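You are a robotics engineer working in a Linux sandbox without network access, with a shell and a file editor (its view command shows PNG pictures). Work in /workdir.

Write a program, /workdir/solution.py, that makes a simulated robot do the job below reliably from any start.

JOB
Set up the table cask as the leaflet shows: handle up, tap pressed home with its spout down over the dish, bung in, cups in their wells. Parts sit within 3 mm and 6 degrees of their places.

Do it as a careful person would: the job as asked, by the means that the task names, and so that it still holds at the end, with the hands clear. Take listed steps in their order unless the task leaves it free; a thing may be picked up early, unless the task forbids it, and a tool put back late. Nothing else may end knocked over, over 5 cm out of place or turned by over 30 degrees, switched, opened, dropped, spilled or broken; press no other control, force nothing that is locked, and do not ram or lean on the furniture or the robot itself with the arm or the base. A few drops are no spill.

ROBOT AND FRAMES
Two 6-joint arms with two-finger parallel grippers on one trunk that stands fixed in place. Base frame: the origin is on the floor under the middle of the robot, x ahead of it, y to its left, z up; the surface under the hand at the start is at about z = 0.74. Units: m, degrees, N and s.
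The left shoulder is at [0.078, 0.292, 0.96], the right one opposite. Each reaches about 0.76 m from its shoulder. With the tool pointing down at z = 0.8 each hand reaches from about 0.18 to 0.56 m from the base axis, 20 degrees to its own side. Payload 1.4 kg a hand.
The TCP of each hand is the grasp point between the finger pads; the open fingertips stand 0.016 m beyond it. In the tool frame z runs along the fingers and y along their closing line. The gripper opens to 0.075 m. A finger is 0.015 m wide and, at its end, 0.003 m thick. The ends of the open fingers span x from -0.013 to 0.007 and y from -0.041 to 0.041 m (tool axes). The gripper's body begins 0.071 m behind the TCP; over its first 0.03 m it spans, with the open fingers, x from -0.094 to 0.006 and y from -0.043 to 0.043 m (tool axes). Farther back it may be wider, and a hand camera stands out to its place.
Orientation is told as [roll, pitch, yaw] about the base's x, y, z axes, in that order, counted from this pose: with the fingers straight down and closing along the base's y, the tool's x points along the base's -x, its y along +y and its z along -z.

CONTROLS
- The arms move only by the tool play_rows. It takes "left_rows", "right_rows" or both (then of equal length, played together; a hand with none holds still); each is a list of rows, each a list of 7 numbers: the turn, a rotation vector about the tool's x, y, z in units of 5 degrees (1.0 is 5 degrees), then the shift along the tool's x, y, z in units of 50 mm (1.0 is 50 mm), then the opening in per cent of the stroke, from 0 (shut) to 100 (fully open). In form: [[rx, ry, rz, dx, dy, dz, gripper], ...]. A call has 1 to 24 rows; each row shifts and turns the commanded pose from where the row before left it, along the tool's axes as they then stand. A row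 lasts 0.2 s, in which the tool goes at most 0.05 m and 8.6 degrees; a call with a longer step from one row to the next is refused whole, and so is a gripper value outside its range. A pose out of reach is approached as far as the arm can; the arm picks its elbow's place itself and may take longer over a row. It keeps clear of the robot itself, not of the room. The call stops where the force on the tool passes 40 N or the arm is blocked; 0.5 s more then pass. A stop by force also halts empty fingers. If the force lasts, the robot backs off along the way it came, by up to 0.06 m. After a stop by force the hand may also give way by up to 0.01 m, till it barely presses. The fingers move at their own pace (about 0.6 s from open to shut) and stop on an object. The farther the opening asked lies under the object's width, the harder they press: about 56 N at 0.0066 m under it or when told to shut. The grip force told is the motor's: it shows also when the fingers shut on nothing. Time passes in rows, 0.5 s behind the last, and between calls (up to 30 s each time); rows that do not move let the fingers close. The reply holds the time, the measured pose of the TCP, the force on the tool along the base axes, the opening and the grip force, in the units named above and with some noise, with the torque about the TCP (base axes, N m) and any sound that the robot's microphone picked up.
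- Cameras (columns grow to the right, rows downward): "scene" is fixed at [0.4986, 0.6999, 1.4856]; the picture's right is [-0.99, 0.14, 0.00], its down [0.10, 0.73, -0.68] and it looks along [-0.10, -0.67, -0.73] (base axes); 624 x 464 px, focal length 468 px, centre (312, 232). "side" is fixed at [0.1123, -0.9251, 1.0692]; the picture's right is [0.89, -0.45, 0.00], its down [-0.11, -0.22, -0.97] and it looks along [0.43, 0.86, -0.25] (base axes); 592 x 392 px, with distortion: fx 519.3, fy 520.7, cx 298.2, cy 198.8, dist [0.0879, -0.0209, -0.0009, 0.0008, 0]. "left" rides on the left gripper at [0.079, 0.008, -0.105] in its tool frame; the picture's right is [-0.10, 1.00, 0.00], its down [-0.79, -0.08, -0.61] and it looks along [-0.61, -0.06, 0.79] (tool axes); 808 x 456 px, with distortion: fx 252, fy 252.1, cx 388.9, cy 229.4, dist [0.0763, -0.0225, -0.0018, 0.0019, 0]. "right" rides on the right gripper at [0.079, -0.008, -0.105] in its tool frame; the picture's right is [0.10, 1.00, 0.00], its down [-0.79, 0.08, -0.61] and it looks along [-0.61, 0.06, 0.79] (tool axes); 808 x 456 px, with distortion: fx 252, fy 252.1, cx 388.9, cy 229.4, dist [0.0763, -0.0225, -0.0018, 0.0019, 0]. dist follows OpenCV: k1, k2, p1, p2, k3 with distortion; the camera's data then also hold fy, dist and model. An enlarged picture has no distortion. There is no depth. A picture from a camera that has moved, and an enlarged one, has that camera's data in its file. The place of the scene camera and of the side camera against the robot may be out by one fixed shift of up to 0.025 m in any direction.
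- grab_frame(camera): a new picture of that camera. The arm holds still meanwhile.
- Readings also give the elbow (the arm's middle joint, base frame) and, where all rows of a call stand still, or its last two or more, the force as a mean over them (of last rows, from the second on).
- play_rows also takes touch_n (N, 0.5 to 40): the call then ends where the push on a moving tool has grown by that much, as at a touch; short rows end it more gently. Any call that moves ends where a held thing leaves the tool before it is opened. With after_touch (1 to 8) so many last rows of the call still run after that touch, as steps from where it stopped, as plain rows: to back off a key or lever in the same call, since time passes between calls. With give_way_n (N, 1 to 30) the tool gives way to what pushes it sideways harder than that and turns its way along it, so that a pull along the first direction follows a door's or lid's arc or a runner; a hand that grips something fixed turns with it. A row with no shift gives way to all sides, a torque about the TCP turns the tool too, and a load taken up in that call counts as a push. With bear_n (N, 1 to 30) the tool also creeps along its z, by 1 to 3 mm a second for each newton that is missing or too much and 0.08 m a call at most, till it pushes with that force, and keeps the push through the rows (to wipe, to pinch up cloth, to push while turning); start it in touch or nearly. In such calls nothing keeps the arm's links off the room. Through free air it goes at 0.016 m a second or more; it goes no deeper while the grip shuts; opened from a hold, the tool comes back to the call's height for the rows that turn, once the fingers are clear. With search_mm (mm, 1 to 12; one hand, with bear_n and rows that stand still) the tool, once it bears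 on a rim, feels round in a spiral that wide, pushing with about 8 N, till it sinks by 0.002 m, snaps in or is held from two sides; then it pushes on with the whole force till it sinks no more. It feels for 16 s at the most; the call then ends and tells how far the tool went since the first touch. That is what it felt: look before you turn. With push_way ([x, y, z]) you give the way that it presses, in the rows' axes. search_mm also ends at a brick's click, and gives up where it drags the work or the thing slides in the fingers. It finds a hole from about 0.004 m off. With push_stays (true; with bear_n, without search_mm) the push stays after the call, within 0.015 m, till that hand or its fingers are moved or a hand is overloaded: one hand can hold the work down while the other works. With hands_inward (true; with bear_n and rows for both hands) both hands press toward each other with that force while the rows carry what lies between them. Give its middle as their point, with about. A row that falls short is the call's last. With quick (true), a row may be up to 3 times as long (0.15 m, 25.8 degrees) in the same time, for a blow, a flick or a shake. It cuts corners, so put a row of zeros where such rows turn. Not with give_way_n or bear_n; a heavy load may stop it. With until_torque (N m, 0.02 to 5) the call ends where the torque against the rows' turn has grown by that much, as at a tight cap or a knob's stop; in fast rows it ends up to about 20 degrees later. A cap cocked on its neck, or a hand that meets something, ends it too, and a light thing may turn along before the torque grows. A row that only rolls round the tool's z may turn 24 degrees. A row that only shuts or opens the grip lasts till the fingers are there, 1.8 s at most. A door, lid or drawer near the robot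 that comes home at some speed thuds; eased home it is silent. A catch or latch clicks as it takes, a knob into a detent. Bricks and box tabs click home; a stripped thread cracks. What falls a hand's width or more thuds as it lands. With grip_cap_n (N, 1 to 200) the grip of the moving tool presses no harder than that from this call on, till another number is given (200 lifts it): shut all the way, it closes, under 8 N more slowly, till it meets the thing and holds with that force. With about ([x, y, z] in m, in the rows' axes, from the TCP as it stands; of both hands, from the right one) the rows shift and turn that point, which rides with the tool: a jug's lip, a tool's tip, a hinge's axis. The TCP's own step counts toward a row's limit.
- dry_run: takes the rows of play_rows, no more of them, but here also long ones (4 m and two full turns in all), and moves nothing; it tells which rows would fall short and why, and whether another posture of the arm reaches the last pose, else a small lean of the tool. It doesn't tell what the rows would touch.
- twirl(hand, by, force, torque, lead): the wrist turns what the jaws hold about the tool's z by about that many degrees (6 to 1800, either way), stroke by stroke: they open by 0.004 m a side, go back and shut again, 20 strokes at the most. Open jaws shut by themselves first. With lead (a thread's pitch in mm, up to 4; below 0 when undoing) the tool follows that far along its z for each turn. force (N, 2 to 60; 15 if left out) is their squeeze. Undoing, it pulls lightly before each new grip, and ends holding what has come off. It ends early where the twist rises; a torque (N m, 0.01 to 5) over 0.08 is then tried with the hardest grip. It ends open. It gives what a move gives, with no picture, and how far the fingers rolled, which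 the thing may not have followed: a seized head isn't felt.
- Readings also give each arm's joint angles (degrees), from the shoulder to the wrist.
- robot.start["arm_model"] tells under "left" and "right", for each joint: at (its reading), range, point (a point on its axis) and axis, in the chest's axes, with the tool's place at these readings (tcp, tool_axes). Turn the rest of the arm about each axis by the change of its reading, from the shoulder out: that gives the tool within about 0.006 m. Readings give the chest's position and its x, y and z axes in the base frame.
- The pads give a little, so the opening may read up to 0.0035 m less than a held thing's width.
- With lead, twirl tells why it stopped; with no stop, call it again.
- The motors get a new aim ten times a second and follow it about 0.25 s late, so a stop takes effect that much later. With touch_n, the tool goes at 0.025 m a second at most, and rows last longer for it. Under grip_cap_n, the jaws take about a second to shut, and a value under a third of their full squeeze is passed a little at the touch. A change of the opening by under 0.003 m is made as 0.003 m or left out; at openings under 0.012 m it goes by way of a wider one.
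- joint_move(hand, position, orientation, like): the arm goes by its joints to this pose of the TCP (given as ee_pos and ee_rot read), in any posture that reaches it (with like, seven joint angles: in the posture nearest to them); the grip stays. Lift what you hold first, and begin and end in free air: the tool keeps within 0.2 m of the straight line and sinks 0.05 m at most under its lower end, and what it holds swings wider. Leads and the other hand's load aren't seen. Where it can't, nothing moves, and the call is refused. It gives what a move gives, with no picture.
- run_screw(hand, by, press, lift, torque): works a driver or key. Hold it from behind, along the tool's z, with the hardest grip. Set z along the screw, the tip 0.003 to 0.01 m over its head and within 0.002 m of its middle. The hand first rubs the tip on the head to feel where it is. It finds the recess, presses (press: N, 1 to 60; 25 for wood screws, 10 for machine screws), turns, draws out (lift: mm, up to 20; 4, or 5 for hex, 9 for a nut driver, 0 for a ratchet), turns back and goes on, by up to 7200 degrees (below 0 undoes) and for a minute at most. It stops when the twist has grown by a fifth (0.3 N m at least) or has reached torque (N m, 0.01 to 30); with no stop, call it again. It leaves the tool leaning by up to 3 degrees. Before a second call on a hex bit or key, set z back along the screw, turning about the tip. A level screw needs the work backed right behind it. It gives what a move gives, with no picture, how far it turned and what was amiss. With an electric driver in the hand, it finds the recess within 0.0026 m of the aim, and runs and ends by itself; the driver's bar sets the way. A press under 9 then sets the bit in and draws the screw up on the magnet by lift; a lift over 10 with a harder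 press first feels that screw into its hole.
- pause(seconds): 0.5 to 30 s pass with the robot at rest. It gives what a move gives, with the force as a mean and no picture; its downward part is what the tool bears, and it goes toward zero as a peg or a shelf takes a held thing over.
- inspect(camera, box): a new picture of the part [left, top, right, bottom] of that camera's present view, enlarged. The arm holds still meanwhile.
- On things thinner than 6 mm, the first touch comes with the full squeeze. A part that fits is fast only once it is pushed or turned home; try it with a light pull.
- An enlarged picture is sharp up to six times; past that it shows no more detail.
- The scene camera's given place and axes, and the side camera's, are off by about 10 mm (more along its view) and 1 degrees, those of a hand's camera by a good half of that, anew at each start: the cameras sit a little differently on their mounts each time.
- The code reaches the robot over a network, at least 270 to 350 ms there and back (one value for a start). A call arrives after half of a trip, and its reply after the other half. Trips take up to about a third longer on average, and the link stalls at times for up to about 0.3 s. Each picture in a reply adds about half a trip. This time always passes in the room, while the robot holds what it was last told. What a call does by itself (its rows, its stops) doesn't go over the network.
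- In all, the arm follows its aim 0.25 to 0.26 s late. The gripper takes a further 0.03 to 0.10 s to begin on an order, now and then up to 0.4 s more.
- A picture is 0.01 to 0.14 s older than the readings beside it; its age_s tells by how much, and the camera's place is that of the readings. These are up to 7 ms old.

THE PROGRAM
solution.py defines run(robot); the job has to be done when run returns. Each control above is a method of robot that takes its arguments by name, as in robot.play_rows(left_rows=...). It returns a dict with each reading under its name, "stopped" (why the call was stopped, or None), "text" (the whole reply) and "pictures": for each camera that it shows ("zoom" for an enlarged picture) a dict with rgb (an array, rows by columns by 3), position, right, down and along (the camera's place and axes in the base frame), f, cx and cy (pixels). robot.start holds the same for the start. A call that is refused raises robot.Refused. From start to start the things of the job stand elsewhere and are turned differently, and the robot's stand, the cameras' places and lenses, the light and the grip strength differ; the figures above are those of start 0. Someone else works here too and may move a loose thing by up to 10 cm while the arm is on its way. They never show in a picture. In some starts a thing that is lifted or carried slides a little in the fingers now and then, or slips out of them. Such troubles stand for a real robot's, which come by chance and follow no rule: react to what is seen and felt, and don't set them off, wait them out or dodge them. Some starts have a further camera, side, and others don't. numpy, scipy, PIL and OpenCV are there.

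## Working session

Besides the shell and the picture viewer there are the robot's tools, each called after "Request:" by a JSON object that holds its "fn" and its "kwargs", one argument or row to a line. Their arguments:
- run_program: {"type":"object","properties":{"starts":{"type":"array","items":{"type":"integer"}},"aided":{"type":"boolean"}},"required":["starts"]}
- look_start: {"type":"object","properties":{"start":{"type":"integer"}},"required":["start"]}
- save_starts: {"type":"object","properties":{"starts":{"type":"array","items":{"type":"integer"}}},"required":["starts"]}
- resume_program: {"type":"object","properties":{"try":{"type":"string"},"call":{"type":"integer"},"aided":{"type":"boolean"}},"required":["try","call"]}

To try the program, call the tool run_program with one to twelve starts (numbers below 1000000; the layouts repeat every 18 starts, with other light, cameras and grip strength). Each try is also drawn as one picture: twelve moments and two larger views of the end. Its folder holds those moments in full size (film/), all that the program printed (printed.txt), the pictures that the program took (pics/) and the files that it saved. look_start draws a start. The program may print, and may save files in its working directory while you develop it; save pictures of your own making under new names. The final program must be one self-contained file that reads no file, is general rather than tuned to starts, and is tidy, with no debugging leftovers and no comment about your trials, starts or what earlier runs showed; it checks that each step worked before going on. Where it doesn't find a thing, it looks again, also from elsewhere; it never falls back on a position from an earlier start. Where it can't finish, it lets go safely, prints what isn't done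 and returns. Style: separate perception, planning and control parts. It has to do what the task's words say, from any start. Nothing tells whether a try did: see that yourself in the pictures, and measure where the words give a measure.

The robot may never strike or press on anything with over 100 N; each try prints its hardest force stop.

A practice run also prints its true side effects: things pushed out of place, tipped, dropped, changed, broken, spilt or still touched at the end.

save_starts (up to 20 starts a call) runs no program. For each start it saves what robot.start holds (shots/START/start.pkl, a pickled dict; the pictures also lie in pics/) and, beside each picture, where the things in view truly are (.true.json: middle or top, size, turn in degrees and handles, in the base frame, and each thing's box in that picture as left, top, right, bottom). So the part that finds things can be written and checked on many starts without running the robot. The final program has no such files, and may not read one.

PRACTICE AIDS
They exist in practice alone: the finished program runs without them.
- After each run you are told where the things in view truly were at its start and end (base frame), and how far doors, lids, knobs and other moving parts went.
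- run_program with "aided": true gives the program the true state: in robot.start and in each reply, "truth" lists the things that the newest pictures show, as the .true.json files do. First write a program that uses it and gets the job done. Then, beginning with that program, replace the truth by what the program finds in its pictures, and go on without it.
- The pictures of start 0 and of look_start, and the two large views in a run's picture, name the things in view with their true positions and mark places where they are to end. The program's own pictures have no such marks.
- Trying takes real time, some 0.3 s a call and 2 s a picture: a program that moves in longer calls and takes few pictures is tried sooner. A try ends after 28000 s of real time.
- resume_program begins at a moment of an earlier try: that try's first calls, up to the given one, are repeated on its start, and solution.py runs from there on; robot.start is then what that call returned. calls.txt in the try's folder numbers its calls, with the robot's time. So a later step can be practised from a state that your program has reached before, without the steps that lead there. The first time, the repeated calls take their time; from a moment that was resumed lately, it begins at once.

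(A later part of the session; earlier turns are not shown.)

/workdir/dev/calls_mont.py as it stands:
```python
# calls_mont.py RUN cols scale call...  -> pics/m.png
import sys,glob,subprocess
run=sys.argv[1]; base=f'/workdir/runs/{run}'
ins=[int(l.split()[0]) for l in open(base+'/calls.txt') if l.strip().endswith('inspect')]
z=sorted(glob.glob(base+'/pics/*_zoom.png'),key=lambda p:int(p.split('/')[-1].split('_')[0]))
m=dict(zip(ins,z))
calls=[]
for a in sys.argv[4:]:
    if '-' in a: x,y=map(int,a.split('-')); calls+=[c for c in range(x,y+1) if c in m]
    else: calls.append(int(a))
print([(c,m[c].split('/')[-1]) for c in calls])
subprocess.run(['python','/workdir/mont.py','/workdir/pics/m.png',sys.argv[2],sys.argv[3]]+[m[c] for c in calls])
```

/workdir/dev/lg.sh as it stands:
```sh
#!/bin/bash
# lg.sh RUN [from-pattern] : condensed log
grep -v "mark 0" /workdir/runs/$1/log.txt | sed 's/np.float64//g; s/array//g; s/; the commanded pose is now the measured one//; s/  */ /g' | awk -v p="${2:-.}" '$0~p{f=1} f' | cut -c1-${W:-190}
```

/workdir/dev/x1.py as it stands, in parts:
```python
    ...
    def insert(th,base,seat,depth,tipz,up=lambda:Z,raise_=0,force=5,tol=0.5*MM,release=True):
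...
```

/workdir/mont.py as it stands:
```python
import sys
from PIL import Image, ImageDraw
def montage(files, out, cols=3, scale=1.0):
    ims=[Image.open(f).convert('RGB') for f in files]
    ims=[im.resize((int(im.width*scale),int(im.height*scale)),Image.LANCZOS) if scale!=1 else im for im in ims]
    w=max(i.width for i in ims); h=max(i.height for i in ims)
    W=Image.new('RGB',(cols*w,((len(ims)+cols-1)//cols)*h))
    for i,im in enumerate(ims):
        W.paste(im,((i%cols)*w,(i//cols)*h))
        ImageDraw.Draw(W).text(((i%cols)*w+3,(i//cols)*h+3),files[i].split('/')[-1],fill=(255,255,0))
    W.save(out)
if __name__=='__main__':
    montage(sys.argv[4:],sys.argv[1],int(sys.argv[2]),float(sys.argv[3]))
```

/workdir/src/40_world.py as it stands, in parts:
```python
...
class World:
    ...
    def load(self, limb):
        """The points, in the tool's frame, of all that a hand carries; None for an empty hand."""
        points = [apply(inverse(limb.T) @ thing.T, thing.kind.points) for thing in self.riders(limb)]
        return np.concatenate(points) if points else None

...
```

Request:
{"fn": "run_program", "kwargs": {
  "starts": [106,107,108,109,110,111,112,113,114,115,116,117],
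  "aided": true
}}

```text
start 106: the program ran to its end; ended at 1548 s after 723 calls; force stops 0; side effects: none; picture: runs/044_start106/film.png
truly, at the start (base frame, m): cask plinth middle [0.451, 0.114, 0.752], turned -94.0 degrees; cask saddle middle [0.58, 0.358, 0.789], turned -97.0 degrees; cask saddle middle [0.64, 0.35, 0.789], turned -97.0 degrees; table cask middle [0.614, -0.116, 0.816], turned -106.0 degrees; wooden bung middle [0.399, 0.423, 0.754], turned 104.0 degrees; drip dish middle [0.577, 0.495, 0.751], turned -78.0 degrees; tasting cup middle [0.567, -0.302, 0.763], turned -164.0 degrees; tasting cup middle [0.316, -0.094, 0.763], turned 142.0 degrees; tasting cup middle [0.415, -0.077, 0.763], turned -15.0 degrees; tasting cup middle [0.441, -0.254, 0.763], turned -29.0 degrees; brass tap middle [0.443, 0.535, 0.749], turned 98.0 degrees; tap block middle [0.45, 0.33, 0.75], turned -90.0 degrees; saddle rack middle [0.61, 0.354, 0.748], turned -97.0 degrees
truly, at the end (base frame, m): cask plinth middle [0.451, 0.114, 0.752], turned -94.0 degrees; cask saddle middle [0.529, 0.108, 0.796], turned 86.0 degrees; cask saddle middle [0.444, 0.115, 0.796], turned 86.0 degrees; table cask middle [0.482, 0.112, 0.883], turned -95.0 degrees; wooden bung middle [0.525, 0.108, 0.93], turned 84.0 degrees; drip dish middle [0.38, 0.119, 0.764], turned -118.0 degrees; tasting cup middle [0.403, 0.02, 0.776], turned -102.0 degrees; tasting cup middle [0.493, 0.012, 0.776], turned 105.0 degrees; tasting cup middle [0.508, 0.208, 0.776], turned -22.0 degrees; tasting cup middle [0.418, 0.215, 0.776], turned -32.0 degrees; brass tap middle [0.391, 0.119, 0.843], turned -95.0 degrees
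truly, parts that move: sixth cream game bead slides from 0 (shut) to 228 (open) mm: 0 at the start, 0 to 0 on the way, 0 at the end; sixth red game bead slides from 0 (shut) to 228 (open) mm: 0 at the start, 0 to 0 on the way, 0 at the end
54 survey missing [] off: 
91 towed saddle rack [ -0.1   0.4 -18. ] got [ -1.4   3.7 -17.2]
461 tap True at 25 N drift 2
The cask is set up.
723 errors sad 0.7/0.3 sad 0.5/0.2 dis 0.4/0.1 cas 1.5/0.3 tap 0.2/0.3 bun 0.1/0.3 cup 0.4/0.1 cup 0.4/0.2 cup 0.4/0.1 cup 0.4/0.3 troubles 0 t 1547 real 2953

start 107: the program ran to its end; ended at 1928 s after 905 calls; force stops 0; side effects: none; picture: runs/044_start107/film.png
truly, at the start (base frame, m): cask plinth middle [0.477, 0.048, 0.752], turned -7.0 degrees; cask saddle middle [0.541, 0.27, 0.789], turned -95.0 degrees; cask saddle middle [0.6, 0.265, 0.789], turned -95.0 degrees; table cask middle [0.59, -0.159, 0.816], turned -90.0 degrees; wooden bung middle [0.364, 0.386, 0.754], turned 30.0 degrees; drip dish middle [0.5, 0.39, 0.751], turned -6.0 degrees; tasting cup middle [0.471, -0.173, 0.763], turned 122.0 degrees; tasting cup middle [0.479, -0.372, 0.763], turned -163.0 degrees; tasting cup middle [0.478, -0.25, 0.763], turned 104.0 degrees; tasting cup middle [0.24, -0.126, 0.763], turned -100.0 degrees; brass tap middle [0.593, 0.453, 0.749], turned -150.0 degrees; tap block middle [0.45, 0.28, 0.75], turned -90.0 degrees; saddle rack middle [0.57, 0.268, 0.748], turned -95.0 degrees
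truly, at the end (base frame, m): cask plinth middle [0.443, 0.042, 0.752], turned 11.0 degrees; cask saddle middle [0.429, 0.118, 0.796], turned -169.0 degrees; cask saddle middle [0.445, 0.035, 0.796], turned -169.0 degrees; table cask middle [0.438, 0.071, 0.883], turned 11.0 degrees; wooden bung middle [0.429, 0.115, 0.93], turned -9.0 degrees; drip dish middle [0.458, -0.028, 0.764], turned -40.0 degrees; tasting cup middle [0.53, 0.111, 0.776], turned 44.0 degrees; tasting cup middle [0.354, -0.016, 0.776], turned -104.0 degrees; tasting cup middle [0.547, 0.021, 0.776], turned 171.0 degrees; tasting cup middle [0.338, 0.073, 0.776], turned -40.0 degrees; brass tap middle [0.455, -0.018, 0.843], turned 11.0 degrees
57 survey missing [] off: 
94 towed plinth [-37.7  -4.6  18. ] got [-32.9  -9.8  17.8]
120 towed saddle rack [  0.2  -0.5 -23.2] got [ -2.1  -3.4 -23.3]
536 tap True at 19 N drift 1
The cask is set up.
905 errors sad 0.8/0.3 sad 0.4/0.3 dis 0.5/0.1 cas 0.3/0.2 tap 0.1/1.0 bun 0.2/0.1 cup 0.5/0.0 cup 0.2/0.1 cup 0.4/0.1 cup 0.5/0.1 troubles 1 t 1928 real 3486

start 108: the program ran to its end; ended at 2066 s after 928 calls; force stops 0; side effects: none; picture: runs/044_start108/film.png
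truly, at the start (base frame, m): cask plinth middle [0.5, -0.04, 0.752], turned -90.0 degrees; cask saddle middle [0.578, 0.169, 0.789], turned -83.0 degrees; cask saddle middle [0.637, 0.176, 0.789], turned -83.0 degrees; table cask middle [0.612, -0.276, 0.816], turned -94.0 degrees; wooden bung middle [0.541, 0.124, 0.754], turned -147.0 degrees; drip dish middle [0.556, 0.39, 0.751], turned -104.0 degrees; tasting cup middle [0.327, 0.01, 0.763], turned -10.0 degrees; tasting cup middle [0.373, -0.283, 0.763], turned -23.0 degrees; tasting cup middle [0.472, -0.268, 0.763], turned 157.0 degrees; tasting cup middle [0.532, -0.481, 0.763], turned 13.0 degrees; brass tap middle [0.333, 0.154, 0.749], turned 134.0 degrees; tap block middle [0.474, 0.193, 0.75], turned -105.0 degrees
truly, at the end (base frame, m): cask plinth middle [0.501, -0.032, 0.752], turned -107.0 degrees; cask saddle middle [0.576, -0.055, 0.796], turned 73.0 degrees; cask saddle middle [0.494, -0.029, 0.796], turned -107.0 degrees; table cask middle [0.529, -0.041, 0.883], turned -108.0 degrees; wooden bung middle [0.571, -0.054, 0.93], turned 16.0 degrees; drip dish middle [0.432, -0.009, 0.764], turned -149.0 degrees; tasting cup middle [0.578, 0.047, 0.776], turned 19.0 degrees; tasting cup middle [0.434, -0.114, 0.776], turned 35.0 degrees; tasting cup middle [0.52, -0.141, 0.776], turned -165.0 degrees; tasting cup middle [0.492, 0.074, 0.776], turned 25.0 degrees; brass tap middle [0.443, -0.013, 0.843], turned -108.0 degrees
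truly, parts that move: sixth cream game bead slides from 0 (shut) to 228 (open) mm: 0 at the start, 0 to 0 on the way, 0 at the end; sixth red game bead slides from 0 (shut) to 228 (open) mm: 0 at the start, 0 to 0 on the way, 0 at the end
71 survey missing [] off: 
106 towed plinth [ -0.3   0.2 -18.1] got [ -6.5   1.8 -17.2]
136 towed saddle rack [ 1.7  0.2 18. ] got [ 1.8 -2.8 17.7]
631 tap True at 40 N drift 1
The cask is set up.
928 errors sad 1.2/0.6 sad 0.6/0.2 dis 0.6/0.4 cas 0.2/0.6 tap 0.3/0.6 bun 0.1/0.2 cup 0.6/0.2 cup 0.2/0.2 cup 0.3/0.2 cup 0.2/0.2 troubles 0 t 2066 real 3514

start 109: the program ran to its end; ended at 1542 s after 713 calls; force stops 0; side effects: none; picture: runs/044_start109/film.png
truly, at the start (base frame, m): cask plinth middle [0.506, 0.059, 0.752], turned -88.0 degrees; cask saddle middle [0.555, 0.277, 0.789], turned -93.0 degrees; cask saddle middle [0.615, 0.274, 0.789], turned -93.0 degrees; table cask middle [0.371, -0.192, 0.816], turned -93.0 degrees; wooden bung middle [0.657, 0.1, 0.754], turned 144.0 degrees; drip dish middle [0.718, 0.419, 0.751], turned 99.0 degrees; tasting cup middle [0.492, -0.292, 0.763], turned -71.0 degrees; tasting cup middle [0.584, -0.369, 0.763], turned -28.0 degrees; tasting cup middle [0.528, -0.212, 0.763], turned 127.0 degrees; tasting cup middle [0.627, -0.152, 0.763], turned -132.0 degrees; brass tap middle [0.323, 0.215, 0.749], turned -69.0 degrees; tap block middle [0.45, 0.28, 0.75], turned -90.0 degrees; saddle rack middle [0.585, 0.276, 0.748], turned -93.0 degrees
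truly, at the end (base frame, m): cask plinth middle [0.506, 0.059, 0.752], turned -88.0 degrees; cask saddle middle [0.584, 0.061, 0.796], turned 92.0 degrees; cask saddle middle [0.498, 0.059, 0.796], turned 92.0 degrees; table cask middle [0.535, 0.06, 0.883], turned -88.0 degrees; wooden bung middle [0.579, 0.061, 0.93], turned 159.0 degrees; drip dish middle [0.434, 0.057, 0.764], turned 69.0 degrees; tasting cup middle [0.469, -0.04, 0.776], turned -24.0 degrees; tasting cup middle [0.462, 0.156, 0.776], turned -20.0 degrees; tasting cup middle [0.553, 0.158, 0.776], turned 138.0 degrees; tasting cup middle [0.559, -0.038, 0.776], turned -102.0 degrees; brass tap middle [0.445, 0.057, 0.843], turned -88.0 degrees
truly, parts that move: sixth cream game bead slides from 0 (shut) to 228 (open) mm: 0 at the start, 0 to 0 on the way, 0 at the end; sixth red game bead slides from 0 (shut) to 228 (open) mm: 0 at the start, 0 to 0 on the way, 0 at the end; fifth cream game bead slides from 0 (shut) to 228 (open) mm: 0 at the start, 0 to 0 on the way, 0 at the end; fifth red game bead slides from 0 (shut) to 228 (open) mm: 0 at the start, 0 to 0 on the way, 0 at the end
59 survey missing [] off: 
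91 towed saddle rack [-12.8 -13.3 -23.1] got [-10.3  -9.6 -22.8]
444 tap True at 28 N drift 0
The cask is set up.
713 errors sad 1.1/0.7 sad 0.5/0.2 dis 0.7/0.2 cas 0.7/0.1 tap 0.2/0.4 bun 0.2/0.5 cup 0.3/0.3 cup 0.3/0.1 cup 0.4/0.5 cup 0.5/0.3 troubles 0 t 1542 real 2796

start 110: the program ran to its end; ended at 1612 s after 765 calls; force stops 0; side effects: none; picture: runs/044_start110/film.png
truly, at the start (base frame, m): cask plinth middle [0.475, -0.004, 0.752], turned -89.0 degrees; cask saddle middle [0.613, 0.218, 0.789], turned -91.0 degrees; cask saddle middle [0.672, 0.216, 0.789], turned -91.0 degrees; table cask middle [0.576, -0.275, 0.816], turned 95.0 degrees; wooden bung middle [0.53, 0.199, 0.754], turned -88.0 degrees; drip dish middle [0.591, 0.381, 0.751], turned -110.0 degrees; tasting cup middle [0.31, -0.344, 0.763], turned 157.0 degrees; tasting cup middle [0.569, -0.394, 0.763], turned -133.0 degrees; tasting cup middle [0.396, -0.329, 0.763], turned -109.0 degrees; tasting cup middle [0.414, -0.24, 0.763], turned -106.0 degrees; brass tap middle [0.483, 0.415, 0.749], turned 22.0 degrees; tap block middle [0.45, 0.23, 0.75], turned -90.0 degrees; saddle rack middle [0.643, 0.217, 0.748], turned -91.0 degrees
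truly, at the end (base frame, m): cask plinth middle [0.475, -0.004, 0.752], turned -89.0 degrees; cask saddle middle [0.552, -0.003, 0.796], turned -89.0 degrees; cask saddle middle [0.468, -0.004, 0.796], turned -89.0 degrees; table cask middle [0.504, -0.004, 0.883], turned -89.0 degrees; wooden bung middle [0.548, -0.002, 0.93], turned -84.0 degrees; drip dish middle [0.402, -0.004, 0.764], turned -164.0 degrees; tasting cup middle [0.437, -0.103, 0.776], turned 117.0 degrees; tasting cup middle [0.435, 0.094, 0.776], turned -129.0 degrees; tasting cup middle [0.525, 0.095, 0.776], turned -75.0 degrees; tasting cup middle [0.526, -0.102, 0.776], turned -24.0 degrees; brass tap middle [0.414, -0.005, 0.843], turned -89.0 degrees
51 survey missing [] off: 
86 towed saddle rack [-1.  38.5 23.1] got [ 1.6 36.2 24.4]
435 tap True at 22 N drift 3
The cask is set up.
765 errors sad 0.3/0.2 sad 0.5/0.1 dis 0.5/0.1 cas 0.1/0.3 tap 0.3/0.6 bun 0.2/0.2 cup 0.3/0.1 cup 0.4/0.1 cup 0.5/0.2 cup 0.4/0.0 troubles 1 t 1611 real 2752

start 111: the program ran to its end; ended at 1656 s after 782 calls; force stops 0; side effects: none; picture: runs/044_start111/film.png
truly, at the start (base frame, m): cask plinth middle [0.556, -0.056, 0.752], turned -87.0 degrees; cask saddle middle [0.528, 0.23, 0.789], turned -83.0 degrees; cask saddle middle [0.588, 0.238, 0.789], turned -83.0 degrees; table cask middle [0.513, -0.279, 0.816], turned -89.0 degrees; wooden bung middle [0.403, 0.31, 0.754], turned -130.0 degrees; drip dish middle [0.308, 0.125, 0.751], turned -149.0 degrees; tasting cup middle [0.306, -0.052, 0.763], turned -44.0 degrees; tasting cup middle [0.391, -0.094, 0.763], turned 152.0 degrees; tasting cup middle [0.619, -0.455, 0.763], turned -151.0 degrees; tasting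 cup middle [0.342, -0.36, 0.763], turned -163.0 degrees; brass tap middle [0.464, 0.417, 0.749], turned 33.0 degrees; tap block middle [0.45, 0.18, 0.75], turned -90.0 degrees; saddle rack middle [0.558, 0.234, 0.748], turned -83.0 degrees
truly, at the end (base frame, m): cask plinth middle [0.547, -0.056, 0.752], turned -97.0 degrees; cask saddle middle [0.624, -0.065, 0.796], turned -97.0 degrees; cask saddle middle [0.541, -0.055, 0.796], turned -97.0 degrees; table cask middle [0.576, -0.059, 0.883], turned -97.0 degrees; wooden bung middle [0.62, -0.064, 0.93], turned -178.0 degrees; drip dish middle [0.474, -0.047, 0.764], turned -167.0 degrees; tasting cup middle [0.608, 0.036, 0.776], turned -9.0 degrees; tasting cup middle [0.585, -0.159, 0.776], turned 161.0 degrees; tasting cup middle [0.519, 0.046, 0.776], turned -144.0 degrees; tasting cup middle [0.496, -0.149, 0.776], turned -168.0 degrees; brass tap middle [0.486, -0.048, 0.843], turned -97.0 degrees
truly, parts that move: sixth cream game bead slides from 0 (shut) to 228 (open) mm: 0 at the start, 0 to 0 on the way, 0 at the end; fifth cream game bead slides from 0 (shut) to 228 (open) mm: 0 at the start, 0 to 0 on the way, 0 at the end; sixth red game bead slides from 0 (shut) to 228 (open) mm: 0 at the start, 0 to 0 on the way, 0 at the end; fifth red game bead slides from 0 (shut) to 228 (open) mm: 0 at the start, 0 to 0 on the way, 0 at the end
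71 survey missing [] off: 
108 towed plinth [ 12.1 -13.6 -12.1] got [-0.1 -8.6 -9.9]
480 tap True at 22 N drift 7
The cask is set up.
782 errors sad 0.5/0.5 sad 0.5/0.2 dis 0.6/0.0 cas 0.4/0.3 tap 0.2/0.6 bun 0.1/0.1 cup 0.3/0.1 cup 0.5/0.2 cup 0.5/0.2 cup 0.3/0.3 troubles 0 t 1656 real 2990

start 112: the program ran to its end; ended at 1515 s after 715 calls; force stops 0; side effects: none; picture: runs/044_start112/film.png
truly, at the start (base frame, m): cask plinth middle [0.475, 0.111, 0.752], turned -88.0 degrees; cask saddle middle [0.546, 0.322, 0.789], turned -88.0 degrees; cask saddle middle [0.606, 0.324, 0.789], turned -88.0 degrees; table cask middle [0.487, -0.355, 0.816], turned -170.0 degrees; wooden bung middle [0.662, 0.451, 0.754], turned 48.0 degrees; drip dish middle [0.371, 0.382, 0.751], turned -53.0 degrees; tasting cup middle [0.53, -0.2, 0.763], turned -94.0 degrees; tasting cup middle [0.276, -0.125, 0.763], turned -11.0 degrees; tasting cup middle [0.438, -0.175, 0.763], turned 110.0 degrees; tasting cup middle [0.623, -0.1, 0.763], turned 138.0 degrees; brass tap middle [0.653, 0.116, 0.749], turned -8.0 degrees; tap block middle [0.45, 0.33, 0.75], turned -90.0 degrees
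truly, at the end (base frame, m): cask plinth middle [0.475, 0.111, 0.752], turned -88.0 degrees; cask saddle middle [0.553, 0.113, 0.796], turned 92.0 degrees; cask saddle middle [0.467, 0.11, 0.796], turned 92.0 degrees; table cask middle [0.505, 0.111, 0.883], turned -88.0 degrees; wooden bung middle [0.548, 0.113, 0.93], turned 33.0 degrees; drip dish middle [0.4, 0.109, 0.764], turned -171.0 degrees; tasting cup middle [0.431, 0.208, 0.776], turned -55.0 degrees; tasting cup middle [0.437, 0.012, 0.776], turned -63.0 degrees; tasting cup middle [0.522, 0.21, 0.776], turned 121.0 degrees; tasting cup middle [0.527, 0.014, 0.776], turned 170.0 degrees; brass tap middle [0.414, 0.108, 0.842], turned -88.0 degrees
truly, parts that move: sixth cream game bead slides from 0 (shut) to 228 (open) mm: 0 at the start, 0 to 0 on the way, 0 at the end; sixth red game bead slides from 0 (shut) to 228 (open) mm: 0 at the start, 0 to 0 on the way, 0 at the end; fifth cream game bead slides from 0 (shut) to 228 (open) mm: 0 at the start, 0 to 0 on the way, 0 at the end; fifth red game bead slides from 0 (shut) to 228 (open) mm: 0 at the start, 0 to 0 on the way, 0 at the end
59 survey missing [] off: 
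98 towed saddle rack [-13.3 -13.1 -18.3] got [-12.3 -14.1 -20.2]
455 tap True at 28 N drift 2
The cask is set up.
715 errors sad 1.9/2.6 sad 0.4/0.1 dis 0.6/0.1 cas 1.3/0.7 tap 0.3/1.0 bun 0.2/0.4 cup 0.5/1.6 cup 0.2/0.2 cup 0.3/0.1 cup 0.4/0.3 troubles 1 t 1515 real 2731

start 113: the program ran to its end; ended at 1581 s after 716 calls; force stops 0; side effects: none; picture: runs/044_start113/film.png
truly, at the start (base frame, m): cask plinth middle [0.524, -0.149, 0.752], turned -95.0 degrees; cask saddle middle [0.559, 0.093, 0.789], turned -79.0 degrees; cask saddle middle [0.618, 0.104, 0.789], turned -79.0 degrees; table cask middle [0.599, -0.372, 0.816], turned -79.0 degrees; wooden bung middle [0.546, 0.274, 0.754], turned -76.0 degrees; drip dish middle [0.414, 0.23, 0.751], turned -144.0 degrees; tasting cup middle [0.253, -0.24, 0.763], turned 108.0 degrees; tasting cup middle [0.723, -0.444, 0.763], turned 83.0 degrees; tasting cup middle [0.356, -0.174, 0.763], turned -158.0 degrees; tasting cup middle [0.366, -0.564, 0.763], turned -83.0 degrees; brass tap middle [0.33, 0.136, 0.749], turned 64.0 degrees; tap block middle [0.45, 0.08, 0.75], turned -90.0 degrees; saddle rack middle [0.588, 0.098, 0.748], turned -79.0 degrees
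truly, at the end (base frame, m): cask plinth middle [0.524, -0.14, 0.752], turned -104.0 degrees; cask saddle middle [0.599, -0.16, 0.796], turned -104.0 degrees; cask saddle middle [0.517, -0.139, 0.796], turned -105.0 degrees; table cask middle [0.38, -0.283, 0.805], turned -136.0 degrees; wooden bung middle [0.546, 0.274, 0.754], turned -76.0 degrees; drip dish middle [0.453, -0.121, 0.764], turned 173.0 degrees; tasting cup middle [0.51, -0.035, 0.776], turned 158.0 degrees; tasting cup middle [0.547, -0.248, 0.776], turned 147.0 degrees; tasting cup middle [0.597, -0.058, 0.776], turned -139.0 degrees; tasting cup middle [0.46, -0.226, 0.776], turned -20.0 degrees; brass tap middle [0.33, 0.136, 0.749], turned 64.0 degrees
truly, parts that move: sixth red game bead slides from 0 (shut) to 228 (open) mm: 0 at the start, 0 to 0 on the way, 0 at the end; sixth cream game bead slides from 0 (shut) to 228 (open) mm: 0 at the start, 0 to 0 on the way, 0 at the end; fifth red game bead slides from 0 (shut) to 228 (open) mm: 0 at the start, 0 to 0 on the way, 0 at the end; fifth cream game bead slides from 0 (shut) to 228 (open) mm: 0 at the start, 0 to 0 on the way, 0 at the end
59 survey missing [] off: 
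95 towed plinth [ -0.1  -0.4 -11.9] got [-7.4  0.  -9.7]
Not in place: cask, tap, bung
716 errors sad 0.2/0.3 sad 0.5/0.1 dis 0.4/0.2 cas 232.6/54.2 tap 270.5/163.6 bun 344.4/45.1 cup 0.1/0.2 cup 0.3/0.2 cup 0.2/0.3 cup 0.6/0.0 troubles 8 t 1581 real 2879

start 114: the program ran to its end; ended at 1536 s after 743 calls; force stops 0; side effects: none; picture: runs/044_start114/film.png
truly, at the start (base frame, m): cask plinth middle [0.57, 0.164, 0.752], turned -93.0 degrees; cask saddle middle [0.595, 0.38, 0.789], turned -90.0 degrees; cask saddle middle [0.655, 0.38, 0.789], turned -90.0 degrees; table cask middle [0.635, -0.127, 0.816], turned 85.0 degrees; wooden bung middle [0.39, 0.339, 0.754], turned -132.0 degrees; drip dish middle [0.478, 0.545, 0.751], turned -121.0 degrees; tasting cup middle [0.355, 0.169, 0.763], turned -112.0 degrees; tasting cup middle [0.558, -0.278, 0.763], turned -3.0 degrees; tasting cup middle [0.477, -0.135, 0.763], turned -16.0 degrees; tasting cup middle [0.298, -0.14, 0.763], turned -113.0 degrees; brass tap middle [0.417, 0.438, 0.749], turned 170.0 degrees; tap block middle [0.5, 0.38, 0.75], turned -90.0 degrees; saddle rack middle [0.625, 0.38, 0.748], turned -90.0 degrees
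truly, at the end (base frame, m): cask plinth middle [0.546, 0.14, 0.752], turned -75.0 degrees; cask saddle middle [0.621, 0.161, 0.796], turned 105.0 degrees; cask saddle middle [0.539, 0.138, 0.796], turned 105.0 degrees; table cask middle [0.574, 0.148, 0.883], turned -74.0 degrees; wooden bung middle [0.616, 0.159, 0.93], turned -179.0 degrees; drip dish middle [0.475, 0.121, 0.764], turned -174.0 degrees; tasting cup middle [0.568, 0.247, 0.776], turned -76.0 degrees; tasting cup middle [0.532, 0.035, 0.776], turned 29.0 degrees; tasting cup middle [0.62, 0.058, 0.776], turned -20.0 degrees; tasting cup middle [0.481, 0.224, 0.776], turned -67.0 degrees; brass tap middle [0.486, 0.123, 0.843], turned -74.0 degrees
truly, parts that move: sixth red game bead slides from 0 (shut) to 228 (open) mm: 0 at the start, 0 to 0 on the way, 0 at the end; sixth cream game bead slides from 0 (shut) to 228 (open) mm: 0 at the start, 0 to 0 on the way, 0 at the end; fifth red game bead slides from 0 (shut) to 228 (open) mm: 0 at the start, 0 to 0 on the way, 0 at the end; fifth cream game bead slides from 0 (shut) to 228 (open) mm: 0 at the start, 0 to 0 on the way, 0 at the end
63 survey missing [] off: 
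99 towed plinth [ 30.  -26.2  18. ] got [ 24.9 -23.7  18.6]
126 towed saddle rack [ -1.9   0.1 -23.1] got [ -2.8  -4.8 -23.6]
487 tap True at 22 N drift 0
The cask is set up.
743 errors sad 1.2/0.6 sad 0.7/0.3 dis 0.8/0.1 cas 0.3/0.3 tap 0.3/0.5 bun 0.0/0.4 cup 0.5/0.1 cup 0.2/0.1 cup 0.6/0.1 cup 0.3/0.1 troubles 2 t 1536 real 3025

start 115: the program ran to its end; ended at 1813 s after 867 calls; force stops 0; side effects: none; picture: runs/044_start115/film.png
truly, at the start (base frame, m): cask plinth middle [0.477, 0.088, 0.752], turned -177.0 degrees; cask saddle middle [0.578, 0.303, 0.789], turned -92.0 degrees; cask saddle middle [0.638, 0.301, 0.789], turned -92.0 degrees; table cask middle [0.624, -0.105, 0.816], turned -90.0 degrees; wooden bung middle [0.488, 0.452, 0.754], turned 164.0 degrees; drip dish middle [0.384, 0.403, 0.751], turned -9.0 degrees; tasting cup middle [0.507, -0.195, 0.763], turned -7.0 degrees; tasting cup middle [0.419, -0.106, 0.763], turned 161.0 degrees; tasting cup middle [0.658, -0.218, 0.763], turned -63.0 degrees; tasting cup middle [0.688, 0.006, 0.763], turned 33.0 degrees; brass tap middle [0.329, 0.277, 0.749], turned 167.0 degrees; tap block middle [0.5, 0.33, 0.75], turned -90.0 degrees; saddle rack middle [0.608, 0.302, 0.748], turned -92.0 degrees
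truly, at the end (base frame, m): cask plinth middle [0.465, 0.09, 0.752], turned 165.0 degrees; cask saddle middle [0.445, 0.015, 0.796], turned 165.0 degrees; cask saddle middle [0.467, 0.097, 0.796], turned 165.0 degrees; table cask middle [0.458, 0.062, 0.883], turned 165.0 degrees; wooden bung middle [0.446, 0.02, 0.93], turned 68.0 degrees; drip dish middle [0.482, 0.162, 0.764], turned 39.0 degrees; tasting cup middle [0.357, 0.066, 0.776], turned 2.0 degrees; tasting cup middle [0.57, 0.105, 0.776], turned 57.0 degrees; tasting cup middle [0.38, 0.153, 0.776], turned -24.0 degrees; tasting cup middle [0.546, 0.016, 0.776], turned 85.0 degrees; brass tap middle [0.482, 0.149, 0.843], turned 165.0 degrees
81 survey missing [] off: 
119 towed plinth [ 18.9  -1.  -18. ] got [ 12.3  -2.1 -17.2]
145 towed saddle rack [-18.   -0.5 -23. ] got [-15.   -3.1 -23. ]
612 tap True at 25 N drift 1
The cask is set up.
867 errors sad 1.1/0.5 sad 0.6/0.3 dis 0.6/0.1 cas 0.4/0.8 tap 0.1/0.6 bun 0.2/0.2 cup 0.4/0.1 cup 0.3/0.1 cup 0.5/0.2 cup 0.4/0.2 troubles 4 t 1813 real 3339

start 116: the program ran to its end; ended at 1609 s after 789 calls; force stops 0; side effects: none; picture: runs/044_start116/film.png
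truly, at the start (base frame, m): cask plinth middle [0.479, -0.049, 0.752], turned -88.0 degrees; cask saddle middle [0.532, 0.185, 0.789], turned -89.0 degrees; cask saddle middle [0.592, 0.186, 0.789], turned -89.0 degrees; table cask middle [0.596, -0.266, 0.816], turned -100.0 degrees; wooden bung middle [0.385, 0.118, 0.754], turned -160.0 degrees; drip dish middle [0.376, 0.321, 0.751], turned -23.0 degrees; tasting cup middle [0.398, -0.375, 0.763], turned 139.0 degrees; tasting cup middle [0.658, -0.394, 0.763], turned 53.0 degrees; tasting cup middle [0.483, -0.379, 0.763], turned -13.0 degrees; tasting cup middle [0.478, -0.229, 0.763], turned 176.0 degrees; brass tap middle [0.662, 0.023, 0.749], turned -90.0 degrees; tap block middle [0.45, 0.18, 0.75], turned -90.0 degrees
truly, at the end (base frame, m): cask plinth middle [0.479, -0.049, 0.752], turned -88.0 degrees; cask saddle middle [0.557, -0.046, 0.796], turned -88.0 degrees; cask saddle middle [0.472, -0.048, 0.796], turned -88.0 degrees; table cask middle [0.509, -0.048, 0.883], turned -89.0 degrees; wooden bung middle [0.553, -0.047, 0.93], turned 151.0 degrees; drip dish middle [0.405, -0.051, 0.764], turned -87.0 degrees; tasting cup middle [0.526, 0.051, 0.776], turned 49.0 degrees; tasting cup middle [0.436, 0.048, 0.776], turned 70.0 degrees; tasting cup middle [0.442, -0.147, 0.776], turned 128.0 degrees; tasting cup middle [0.532, -0.144, 0.776], turned -139.0 degrees; brass tap middle [0.418, -0.05, 0.843], turned -89.0 degrees
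truly, parts that move: sixth red game bead slides from 0 (shut) to 228 (open) mm: 0 at the start, 0 to 0 on the way, 0 at the end; sixth cream game bead slides from 0 (shut) to 228 (open) mm: 0 at the start, 0 to 0 on the way, 0 at the end; fifth red game bead slides from 0 (shut) to 228 (open) mm: 0 at the start, 0 to 0 on the way, 0 at the end; fifth cream game bead slides from 0 (shut) to 228 (open) mm: 0 at the start, 0 to 0 on the way, 0 at the end
71 survey missing [] off: 
103 towed saddle rack [-0.5 -0.4 18. ] got [ 1.3  2.7 17.5]
477 tap True at 31 N drift 2
The cask is set up.
789 errors sad 0.8/0.1 sad 0.3/0.1 dis 0.6/0.2 cas 0.8/0.3 tap 0.3/0.5 bun 0.3/0.4 cup 0.4/0.3 cup 0.4/0.2 cup 0.3/0.2 cup 0.3/0.2 troubles 2 t 1609 real 2856

start 117: the program ran to its end; ended at 1557 s after 715 calls; force stops 0; side effects: none; picture: runs/044_start117/film.png
truly, at the start (base frame, m): cask plinth middle [0.5, 0.06, 0.752], turned -90.0 degrees; cask saddle middle [0.547, 0.296, 0.789], turned -91.0 degrees; cask saddle middle [0.607, 0.296, 0.789], turned -91.0 degrees; table cask middle [0.599, -0.197, 0.816], turned -107.0 degrees; wooden bung middle [0.307, 0.221, 0.754], turned -87.0 degrees; drip dish middle [0.517, 0.45, 0.751], turned 42.0 degrees; tasting cup middle [0.576, -0.32, 0.763], turned -95.0 degrees; tasting cup middle [0.363, -0.176, 0.763], turned 69.0 degrees; tasting cup middle [0.47, -0.232, 0.763], turned -17.0 degrees; tasting cup middle [0.652, -0.046, 0.763], turned 74.0 degrees; brass tap middle [0.315, 0.094, 0.749], turned -45.0 degrees; tap block middle [0.45, 0.28, 0.75], turned -90.0 degrees; saddle rack middle [0.577, 0.296, 0.748], turned -91.0 degrees
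truly, at the end (base frame, m): cask plinth middle [0.5, 0.06, 0.752], turned -90.0 degrees; cask saddle middle [0.578, 0.06, 0.796], turned -90.0 degrees; cask saddle middle [0.493, 0.06, 0.796], turned -90.0 degrees; table cask middle [0.53, 0.06, 0.883], turned -90.0 degrees; wooden bung middle [0.573, 0.06, 0.93], turned -25.0 degrees; drip dish middle [0.426, 0.06, 0.764], turned -2.0 degrees; tasting cup middle [0.459, 0.158, 0.776], turned -89.0 degrees; tasting cup middle [0.549, 0.158, 0.776], turned 90.0 degrees; tasting cup middle [0.46, -0.038, 0.776], turned 5.0 degrees; tasting cup middle [0.55, -0.038, 0.776], turned 93.0 degrees; brass tap middle [0.439, 0.059, 0.843], turned -90.0 degrees
truly, parts that move: sixth cream game bead slides from 0 (shut) to 228 (open) mm: 0 at the start, 0 to 0 on the way, 0 at the end; sixth red game bead slides from 0 (shut) to 228 (open) mm: 0 at the start, 0 to 0 on the way, 0 at the end; fifth cream game bead slides from 0 (shut) to 228 (open) mm: 0 at the start, 0 to 0 on the way, 0 at the end
64 survey missing [] off: 
103 towed saddle rack [ -0.4 -18.6  18. ] got [ -1.9 -17.3  19.8]
436 tap True at 22 N drift 0
The cask is set up.
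715 errors sad 0.8/0.1 sad 0.3/0.1 dis 0.6/0.2 cas 0.8/0.2 tap 0.2/0.3 bun 0.2/0.2 cup 0.5/1.9 cup 0.4/0.1 cup 0.3/0.2 cup 0.4/0.3 troubles 1 t 1557 real 2777
```

```bash
cd /workdir; cp -r src src_044; W=190 dev/lg.sh 044_start113 "FILL cask" | grep -v settle | awk '/FILL cup/{exit} {print}' | head -90; ls runs/044_start113/*.pkl | xargs -n1 basename | tr '\n' ' '
```

```text
 336 730 FILL cask [ 0.625 -0.167 0.864]
 336 730 plan ('right', 'T', (25.5), 24, ([ -6., -22., 158.]), ([ 0.6, 0.2, -0.8])) 10s
 355 782 track cask main 0.96 ['scene', 'side', 'right'] [ 2.4 -0.5 -0.2 -0.1 0. -7.1]
 355 782 picked None 22.0 [ 0.1 -0.8 0.5 -4.3 -0.1 -5.9]
 355 782 plan ('right', 'T', (10.1), 24, ([ -6., -22., 157.]), ([ 0.5, 0.2, -0.8])) 1s
 366 809 put down cask table [ 3.1 -1.1 0.3 -0.1 -0.1 -0.4]
 366 809 plan ('right', '', (4.1), 16, ([-0., 80., 87.]), ([ 0. , -0.3, -1. ])) 1s
 387 850 track cask main 0.94 ['scene', 'side', 'right'] [ 0.8 -29.3 17.6 -31.4 0.3 0.3]
 389 850 picked None 5.0 [ 28.5 0.1 -21.6 0.2 -31.5 0.1]
 389 850 plan ('right', 'T', (11.5), 7, ([ -0., 60., 116.]), ([ 0. , 0.2, -1. ])) 6s
 395 872 track cask main 0.96 ['scene', 'side', 'right'] [-1.3 -5.3 2.9 -2.9 0.2 -0.2]
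 395 872 TROUBLE the cask has slid in the fingers @ ['bring', 'put_down', 'check_grip']
 404 877 TRUTH table cask [ 0.382 -0.369 0.852] off [ 2. -0. 36.]
 405 877 identify scene cask [ 0.365 -0.372] -> ('cask', ([ 0.375, -0.371, 0.813]), -134, ([ 0.3, -0.9, -0.4]))
 409 897 TRUTH table cask [ 0.38 -0.283 0.805] off [ -0. 86. -13.]
 411 897 find_handle [ 0. 0. -0. 0. 0. 0.]
 411 897 FILL cask [ 0.625 -0.167 0.864]
 411 897 plan None 1s
 411 897 TROUBLE no way to bring the cask @ ['attempt', 'fill', 'bring']
 411 897 FILL cask [ 0.625 -0.167 0.864]
 411 897 plan None 1s
 411 897 TROUBLE no way to bring the cask @ ['attempt', 'fill', 'bring']
 411 897 FILL cask [ 0.625 -0.167 0.864]
 411 897 plan None 1s
 411 897 TROUBLE no way to bring the cask @ ['attempt', 'fill', 'bring']
 411 897 FILL cask [ 0.625 -0.167 0.864]
 411 897 plan None 1s
 411 897 TROUBLE no way to bring the cask @ ['attempt', 'fill', 'bring']
w0063s.pkl w0095.pkl w0130t.pkl w0140.pkl w0209.pkl w0288.pkl w0336.pkl w0395t.pkl w0411.pkl w0411t.pkl w0424t.pkl w0438.pkl w0482.pkl w0525.pkl w0573t.pkl w0579.pkl w0604.pkl 
```

```bash
cd /workdir; sed -n 366,412p runs/044_start113/calls.txt | awk '{printf "%s:%s ",$1,$4}'; python dev/calls_mont.py 044_start113 5 0.55 374-411
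```

```text
366:inspect 367:play_rows 368:play_rows 369:play_rows 370:inspect 371:inspect 372:inspect 373:play_rows 374:inspect 375:inspect 376:inspect 377:play_rows 378:inspect 379:play_rows 380:play_rows 381:pause 382:play_rows 383:play_rows 384:play_rows 385:inspect 386:inspect 387:inspect 388:inspect 389:inspect 390:play_rows 391:play_rows 392:play_rows 393:inspect 394:inspect 395:inspect 396:pause 397:inspect 398:inspect 399:inspect 400:inspect 401:inspect 402:inspect 403:inspect 404:inspect 405:inspect 406:play_rows 407:play_rows 408:play_rows 409:inspect 410:inspect 411:inspect 412:play_rows [(374, '419_zoom.png'), (375, '420_zoom.png'), (376, '421_zoom.png'), (378, '423_zoom.png'), (385, '431_zoom.png'), (386, '432_zoom.png'), (387, '433_zoom.png'), (388, '434_zoom.png'), (389, '435_zoom.png'), (393, '439_zoom.png'), (394, '440_zoom.png'), (395, '441_zoom.png'), (397, '443_zoom.png'), (398, '444_zoom.png'), (399, '446_zoom.png'), (400, '447_zoom.png'), (401, '448_zoom.png'), (402, '449_zoom.png'), (403, '450_zoom.png'), (404, '451_zoom.png'), (405, '452_zoom.png'), (409, '456_zoom.png'), (410, '457_zoom.png'), (411, '458_zoom.png')]
```

View /workdir/pics/m.png

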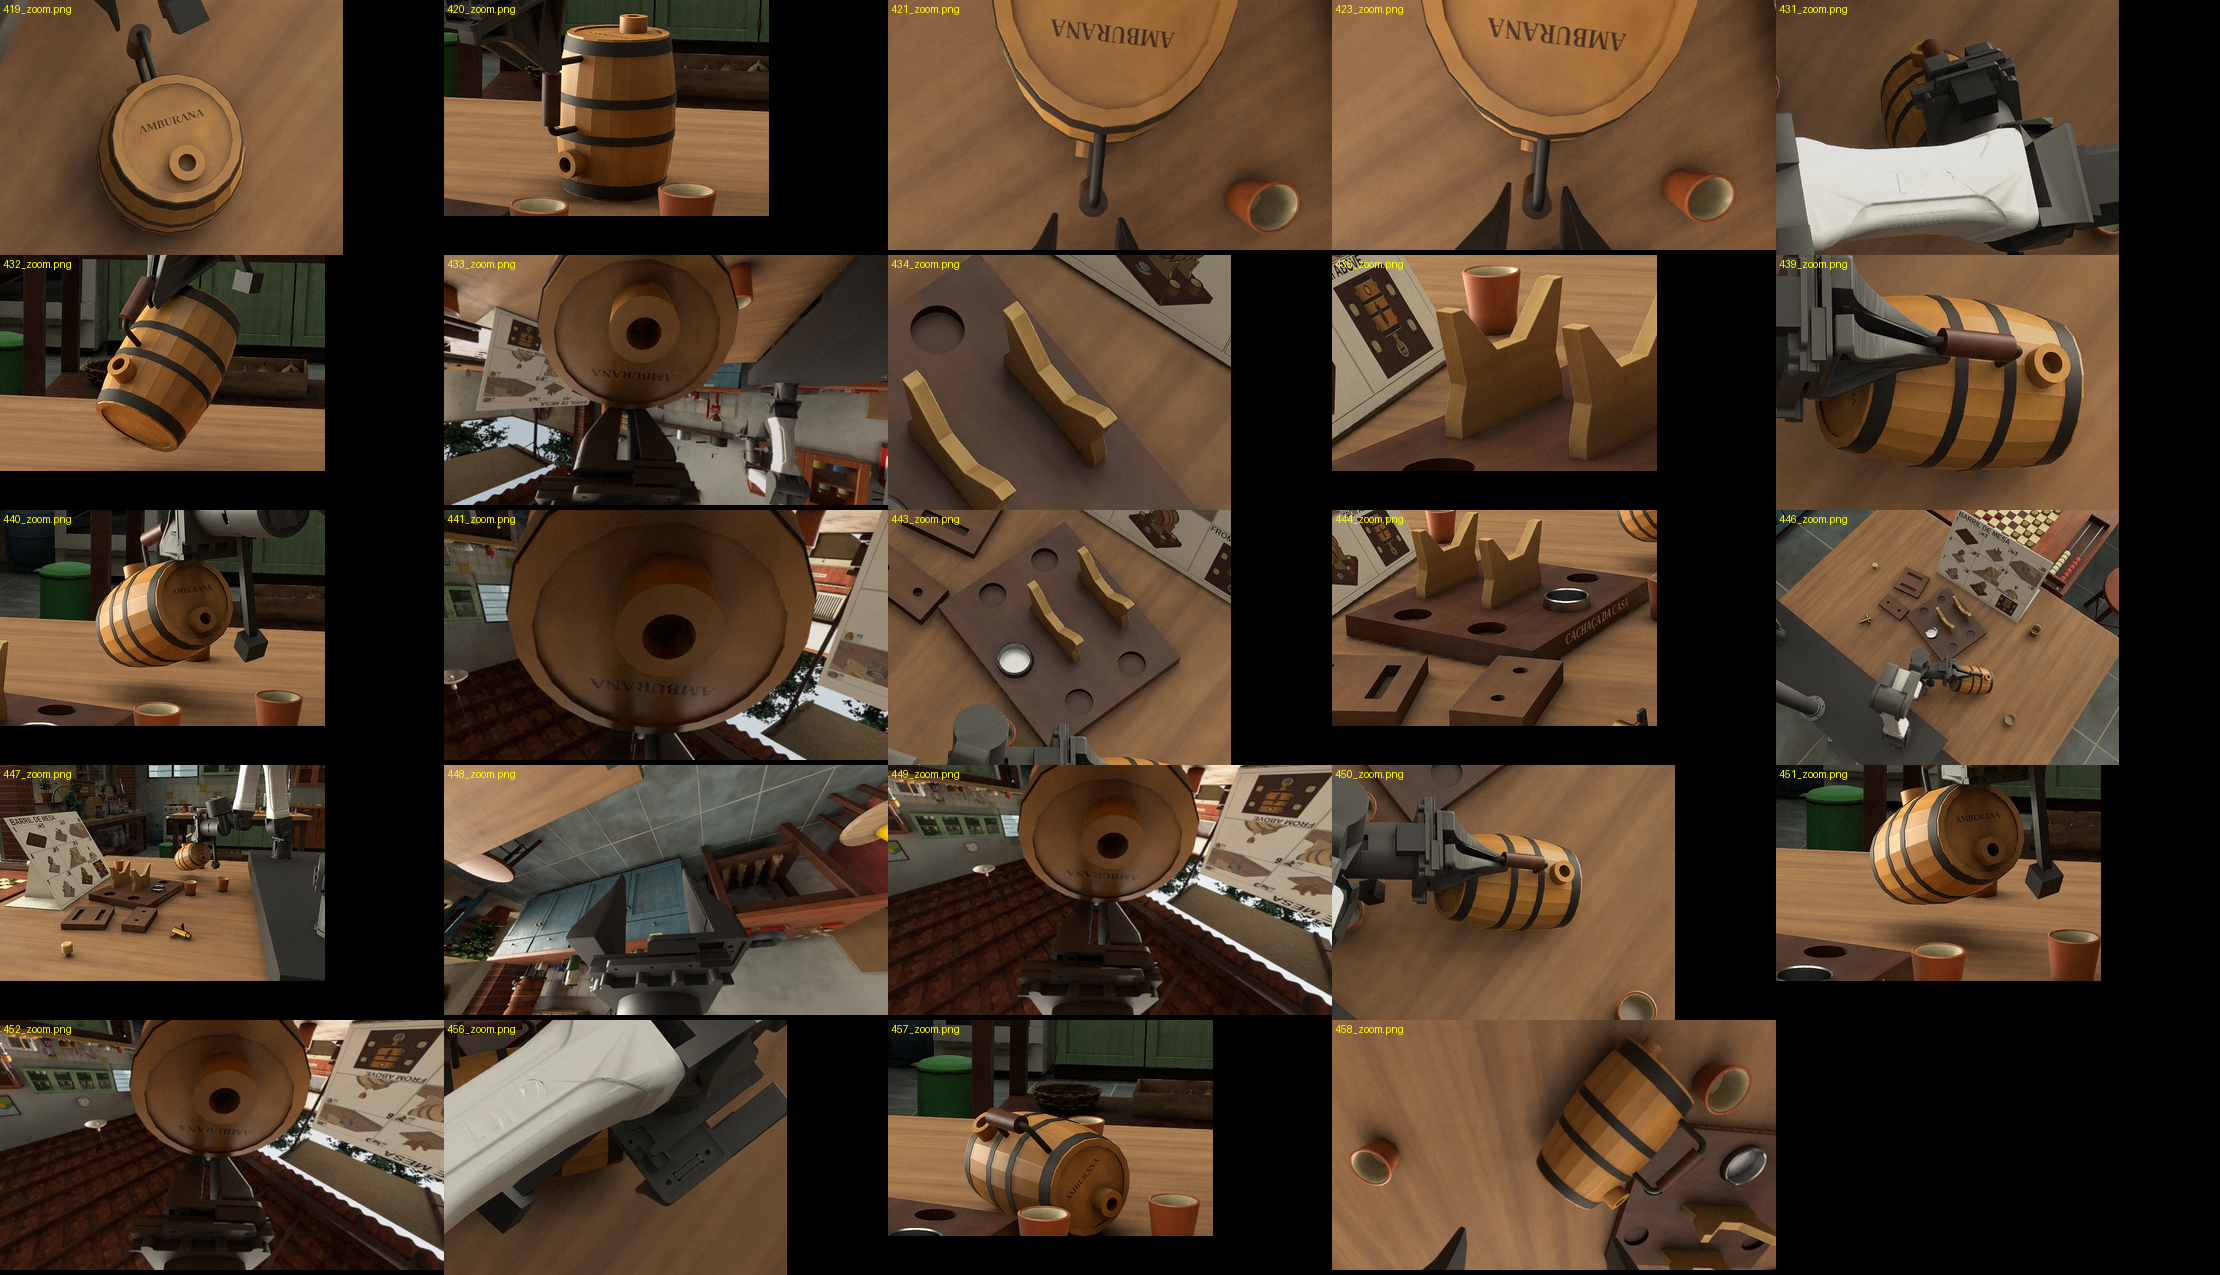

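```bash
cd /workdir; grep -n "gripped\|holds()" src/*.py; cat > /tmp/a.py <<'E'
import pickle,glob,sys
sys.path.insert(0,'/workdir/dev')
for f in sorted(glob.glob('/workdir/runs/0[34][0-9]_*/w*t.pkl')):
    try: d=pickle.load(open(f,'rb'))
    except Exception as e: continue
    if 'arms' not in d: continue
    for i,(b,k) in enumerate(d['things']):
        if b and b[0]=='L':
            o=d['limbs'][b[1]][3]; g=d['arms'][b[1]][3]
            if o<0.8*g: print(f[14:],i,round(o*1000,1),round(g*1000,1))
E
python /tmp/a.py; grep -n "def find_in_hand" -A28 src/45_eyes.py; grep -n "def find_handle" -A25 src/45_eyes.py
```

```text
src/62_grasps.py:59:def cask_holds():
src/64_plan.py:115:        grasps = clear_of(cask_holds(), cask, self.world.riders(cask))
src/70_arm.py:46:    free air while the hand is at work among things. gripped is the opening at which the jaws
src/70_arm.py:55:        self.gripped = 0.0
src/70_arm.py:122:        return self.limb.opening > max(0.35 * self.gripped, 0.6 * MM)
src/74_hands.py:94:        self.arms[limb].gripped, self.arms[limb].exit = limb.opening, way
src/80_job.py:102:        if limb and self.hands.arms[limb].holds():
src/80_job.py:135:                if not arm.holds() or self.astray(limb.held):
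031_start30/w0410t.pkl 6 0.0 20.3
031_start30/w0608t.pkl 5 0.0 20.6
034_start62/w0500t.pkl 12 0.0 16.6
034_start64/w0446t.pkl 12 0.0 45.9
034_start65/w0133t.pkl 6 0.0 11.1
035_start73/w0162t.pkl 5 0.0 11.6
035_start75/w0286t.pkl 2 0.0 15.3
037_start85/w0530t.pkl 12 0.0 16.6
037_start85/w0616t.pkl 12 0.0 16.6
037_start85/w0968t.pkl 8 0.5 42.4
037_start87/w0254t.pkl 2 0.0 21.8
042_start100/w0346t.pkl 2 0.0 23.5
042_start103/w0439t.pkl 12 0.0 16.7
042_start104/w0598t.pkl 10 0.0 40.9
043_start103/w0439t.pkl 12 0.0 16.7
044_start107/w0303t.pkl 2 0.0 15.5
044_start113/w0395t.pkl 2 5.0 15.5
044_start116/w0604t.pkl 7 0.0 41.9
044_start117/w0596t.pkl 9 0.0 41.1
172:    def find_in_hand(self, thing):
173-        """Looks for a held thing that has slid in the jaws, or has swung about their closing line."""
174-        if self.track(thing, self.shots(thing, rim=40 * MM), GREAT_UPSETS):
175-            return True
176-        swings = shift(PAD) @ spin(Y, np.arange(-90, 91, 12) * DEG) @ shift(-PAD)
177-        return self.try_places(thing, swings @ thing.place.value, spread(4, 5), 30 * MM + thing.kind.radius / 2)
165:    def find_handle(self, cask):
166-        """Tries the cask in every turn about its axis, and end for end, since its body matches in all of them."""
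167-        turns = spin(Z, np.arange(0, 360, 18) * DEG)
168-        turns = np.r_[turns, at(0, 0, 140) @ spin(Y, np.pi) @ turns]
169-        turns = turns[apply(cask.T @ turns, CASK.points)[..., 2].min(1) > TABLE_Z - 6 * MM]
170-        self.try_places(cask, cask.place.value @ turns, spread((2, 2, 0.5), (0, 0, 6)), 45 * MM)
171-
172-    def find_in_hand(self, thing):
173-        """Looks for a held thing that has slid in the jaws, or has swung about their closing line."""
174-        if self.track(thing, self.shots(thing, rim=40 * MM), GREAT_UPSETS):
175-            return True
176-        swings = shift(PAD) @ spin(Y, np.arange(-90, 91, 12) * DEG) @ shift(-PAD)
177-        return self.try_places(thing, swings @ thing.place.value, spread(4, 5), 30 * MM + thing.kind.radius / 2)
```

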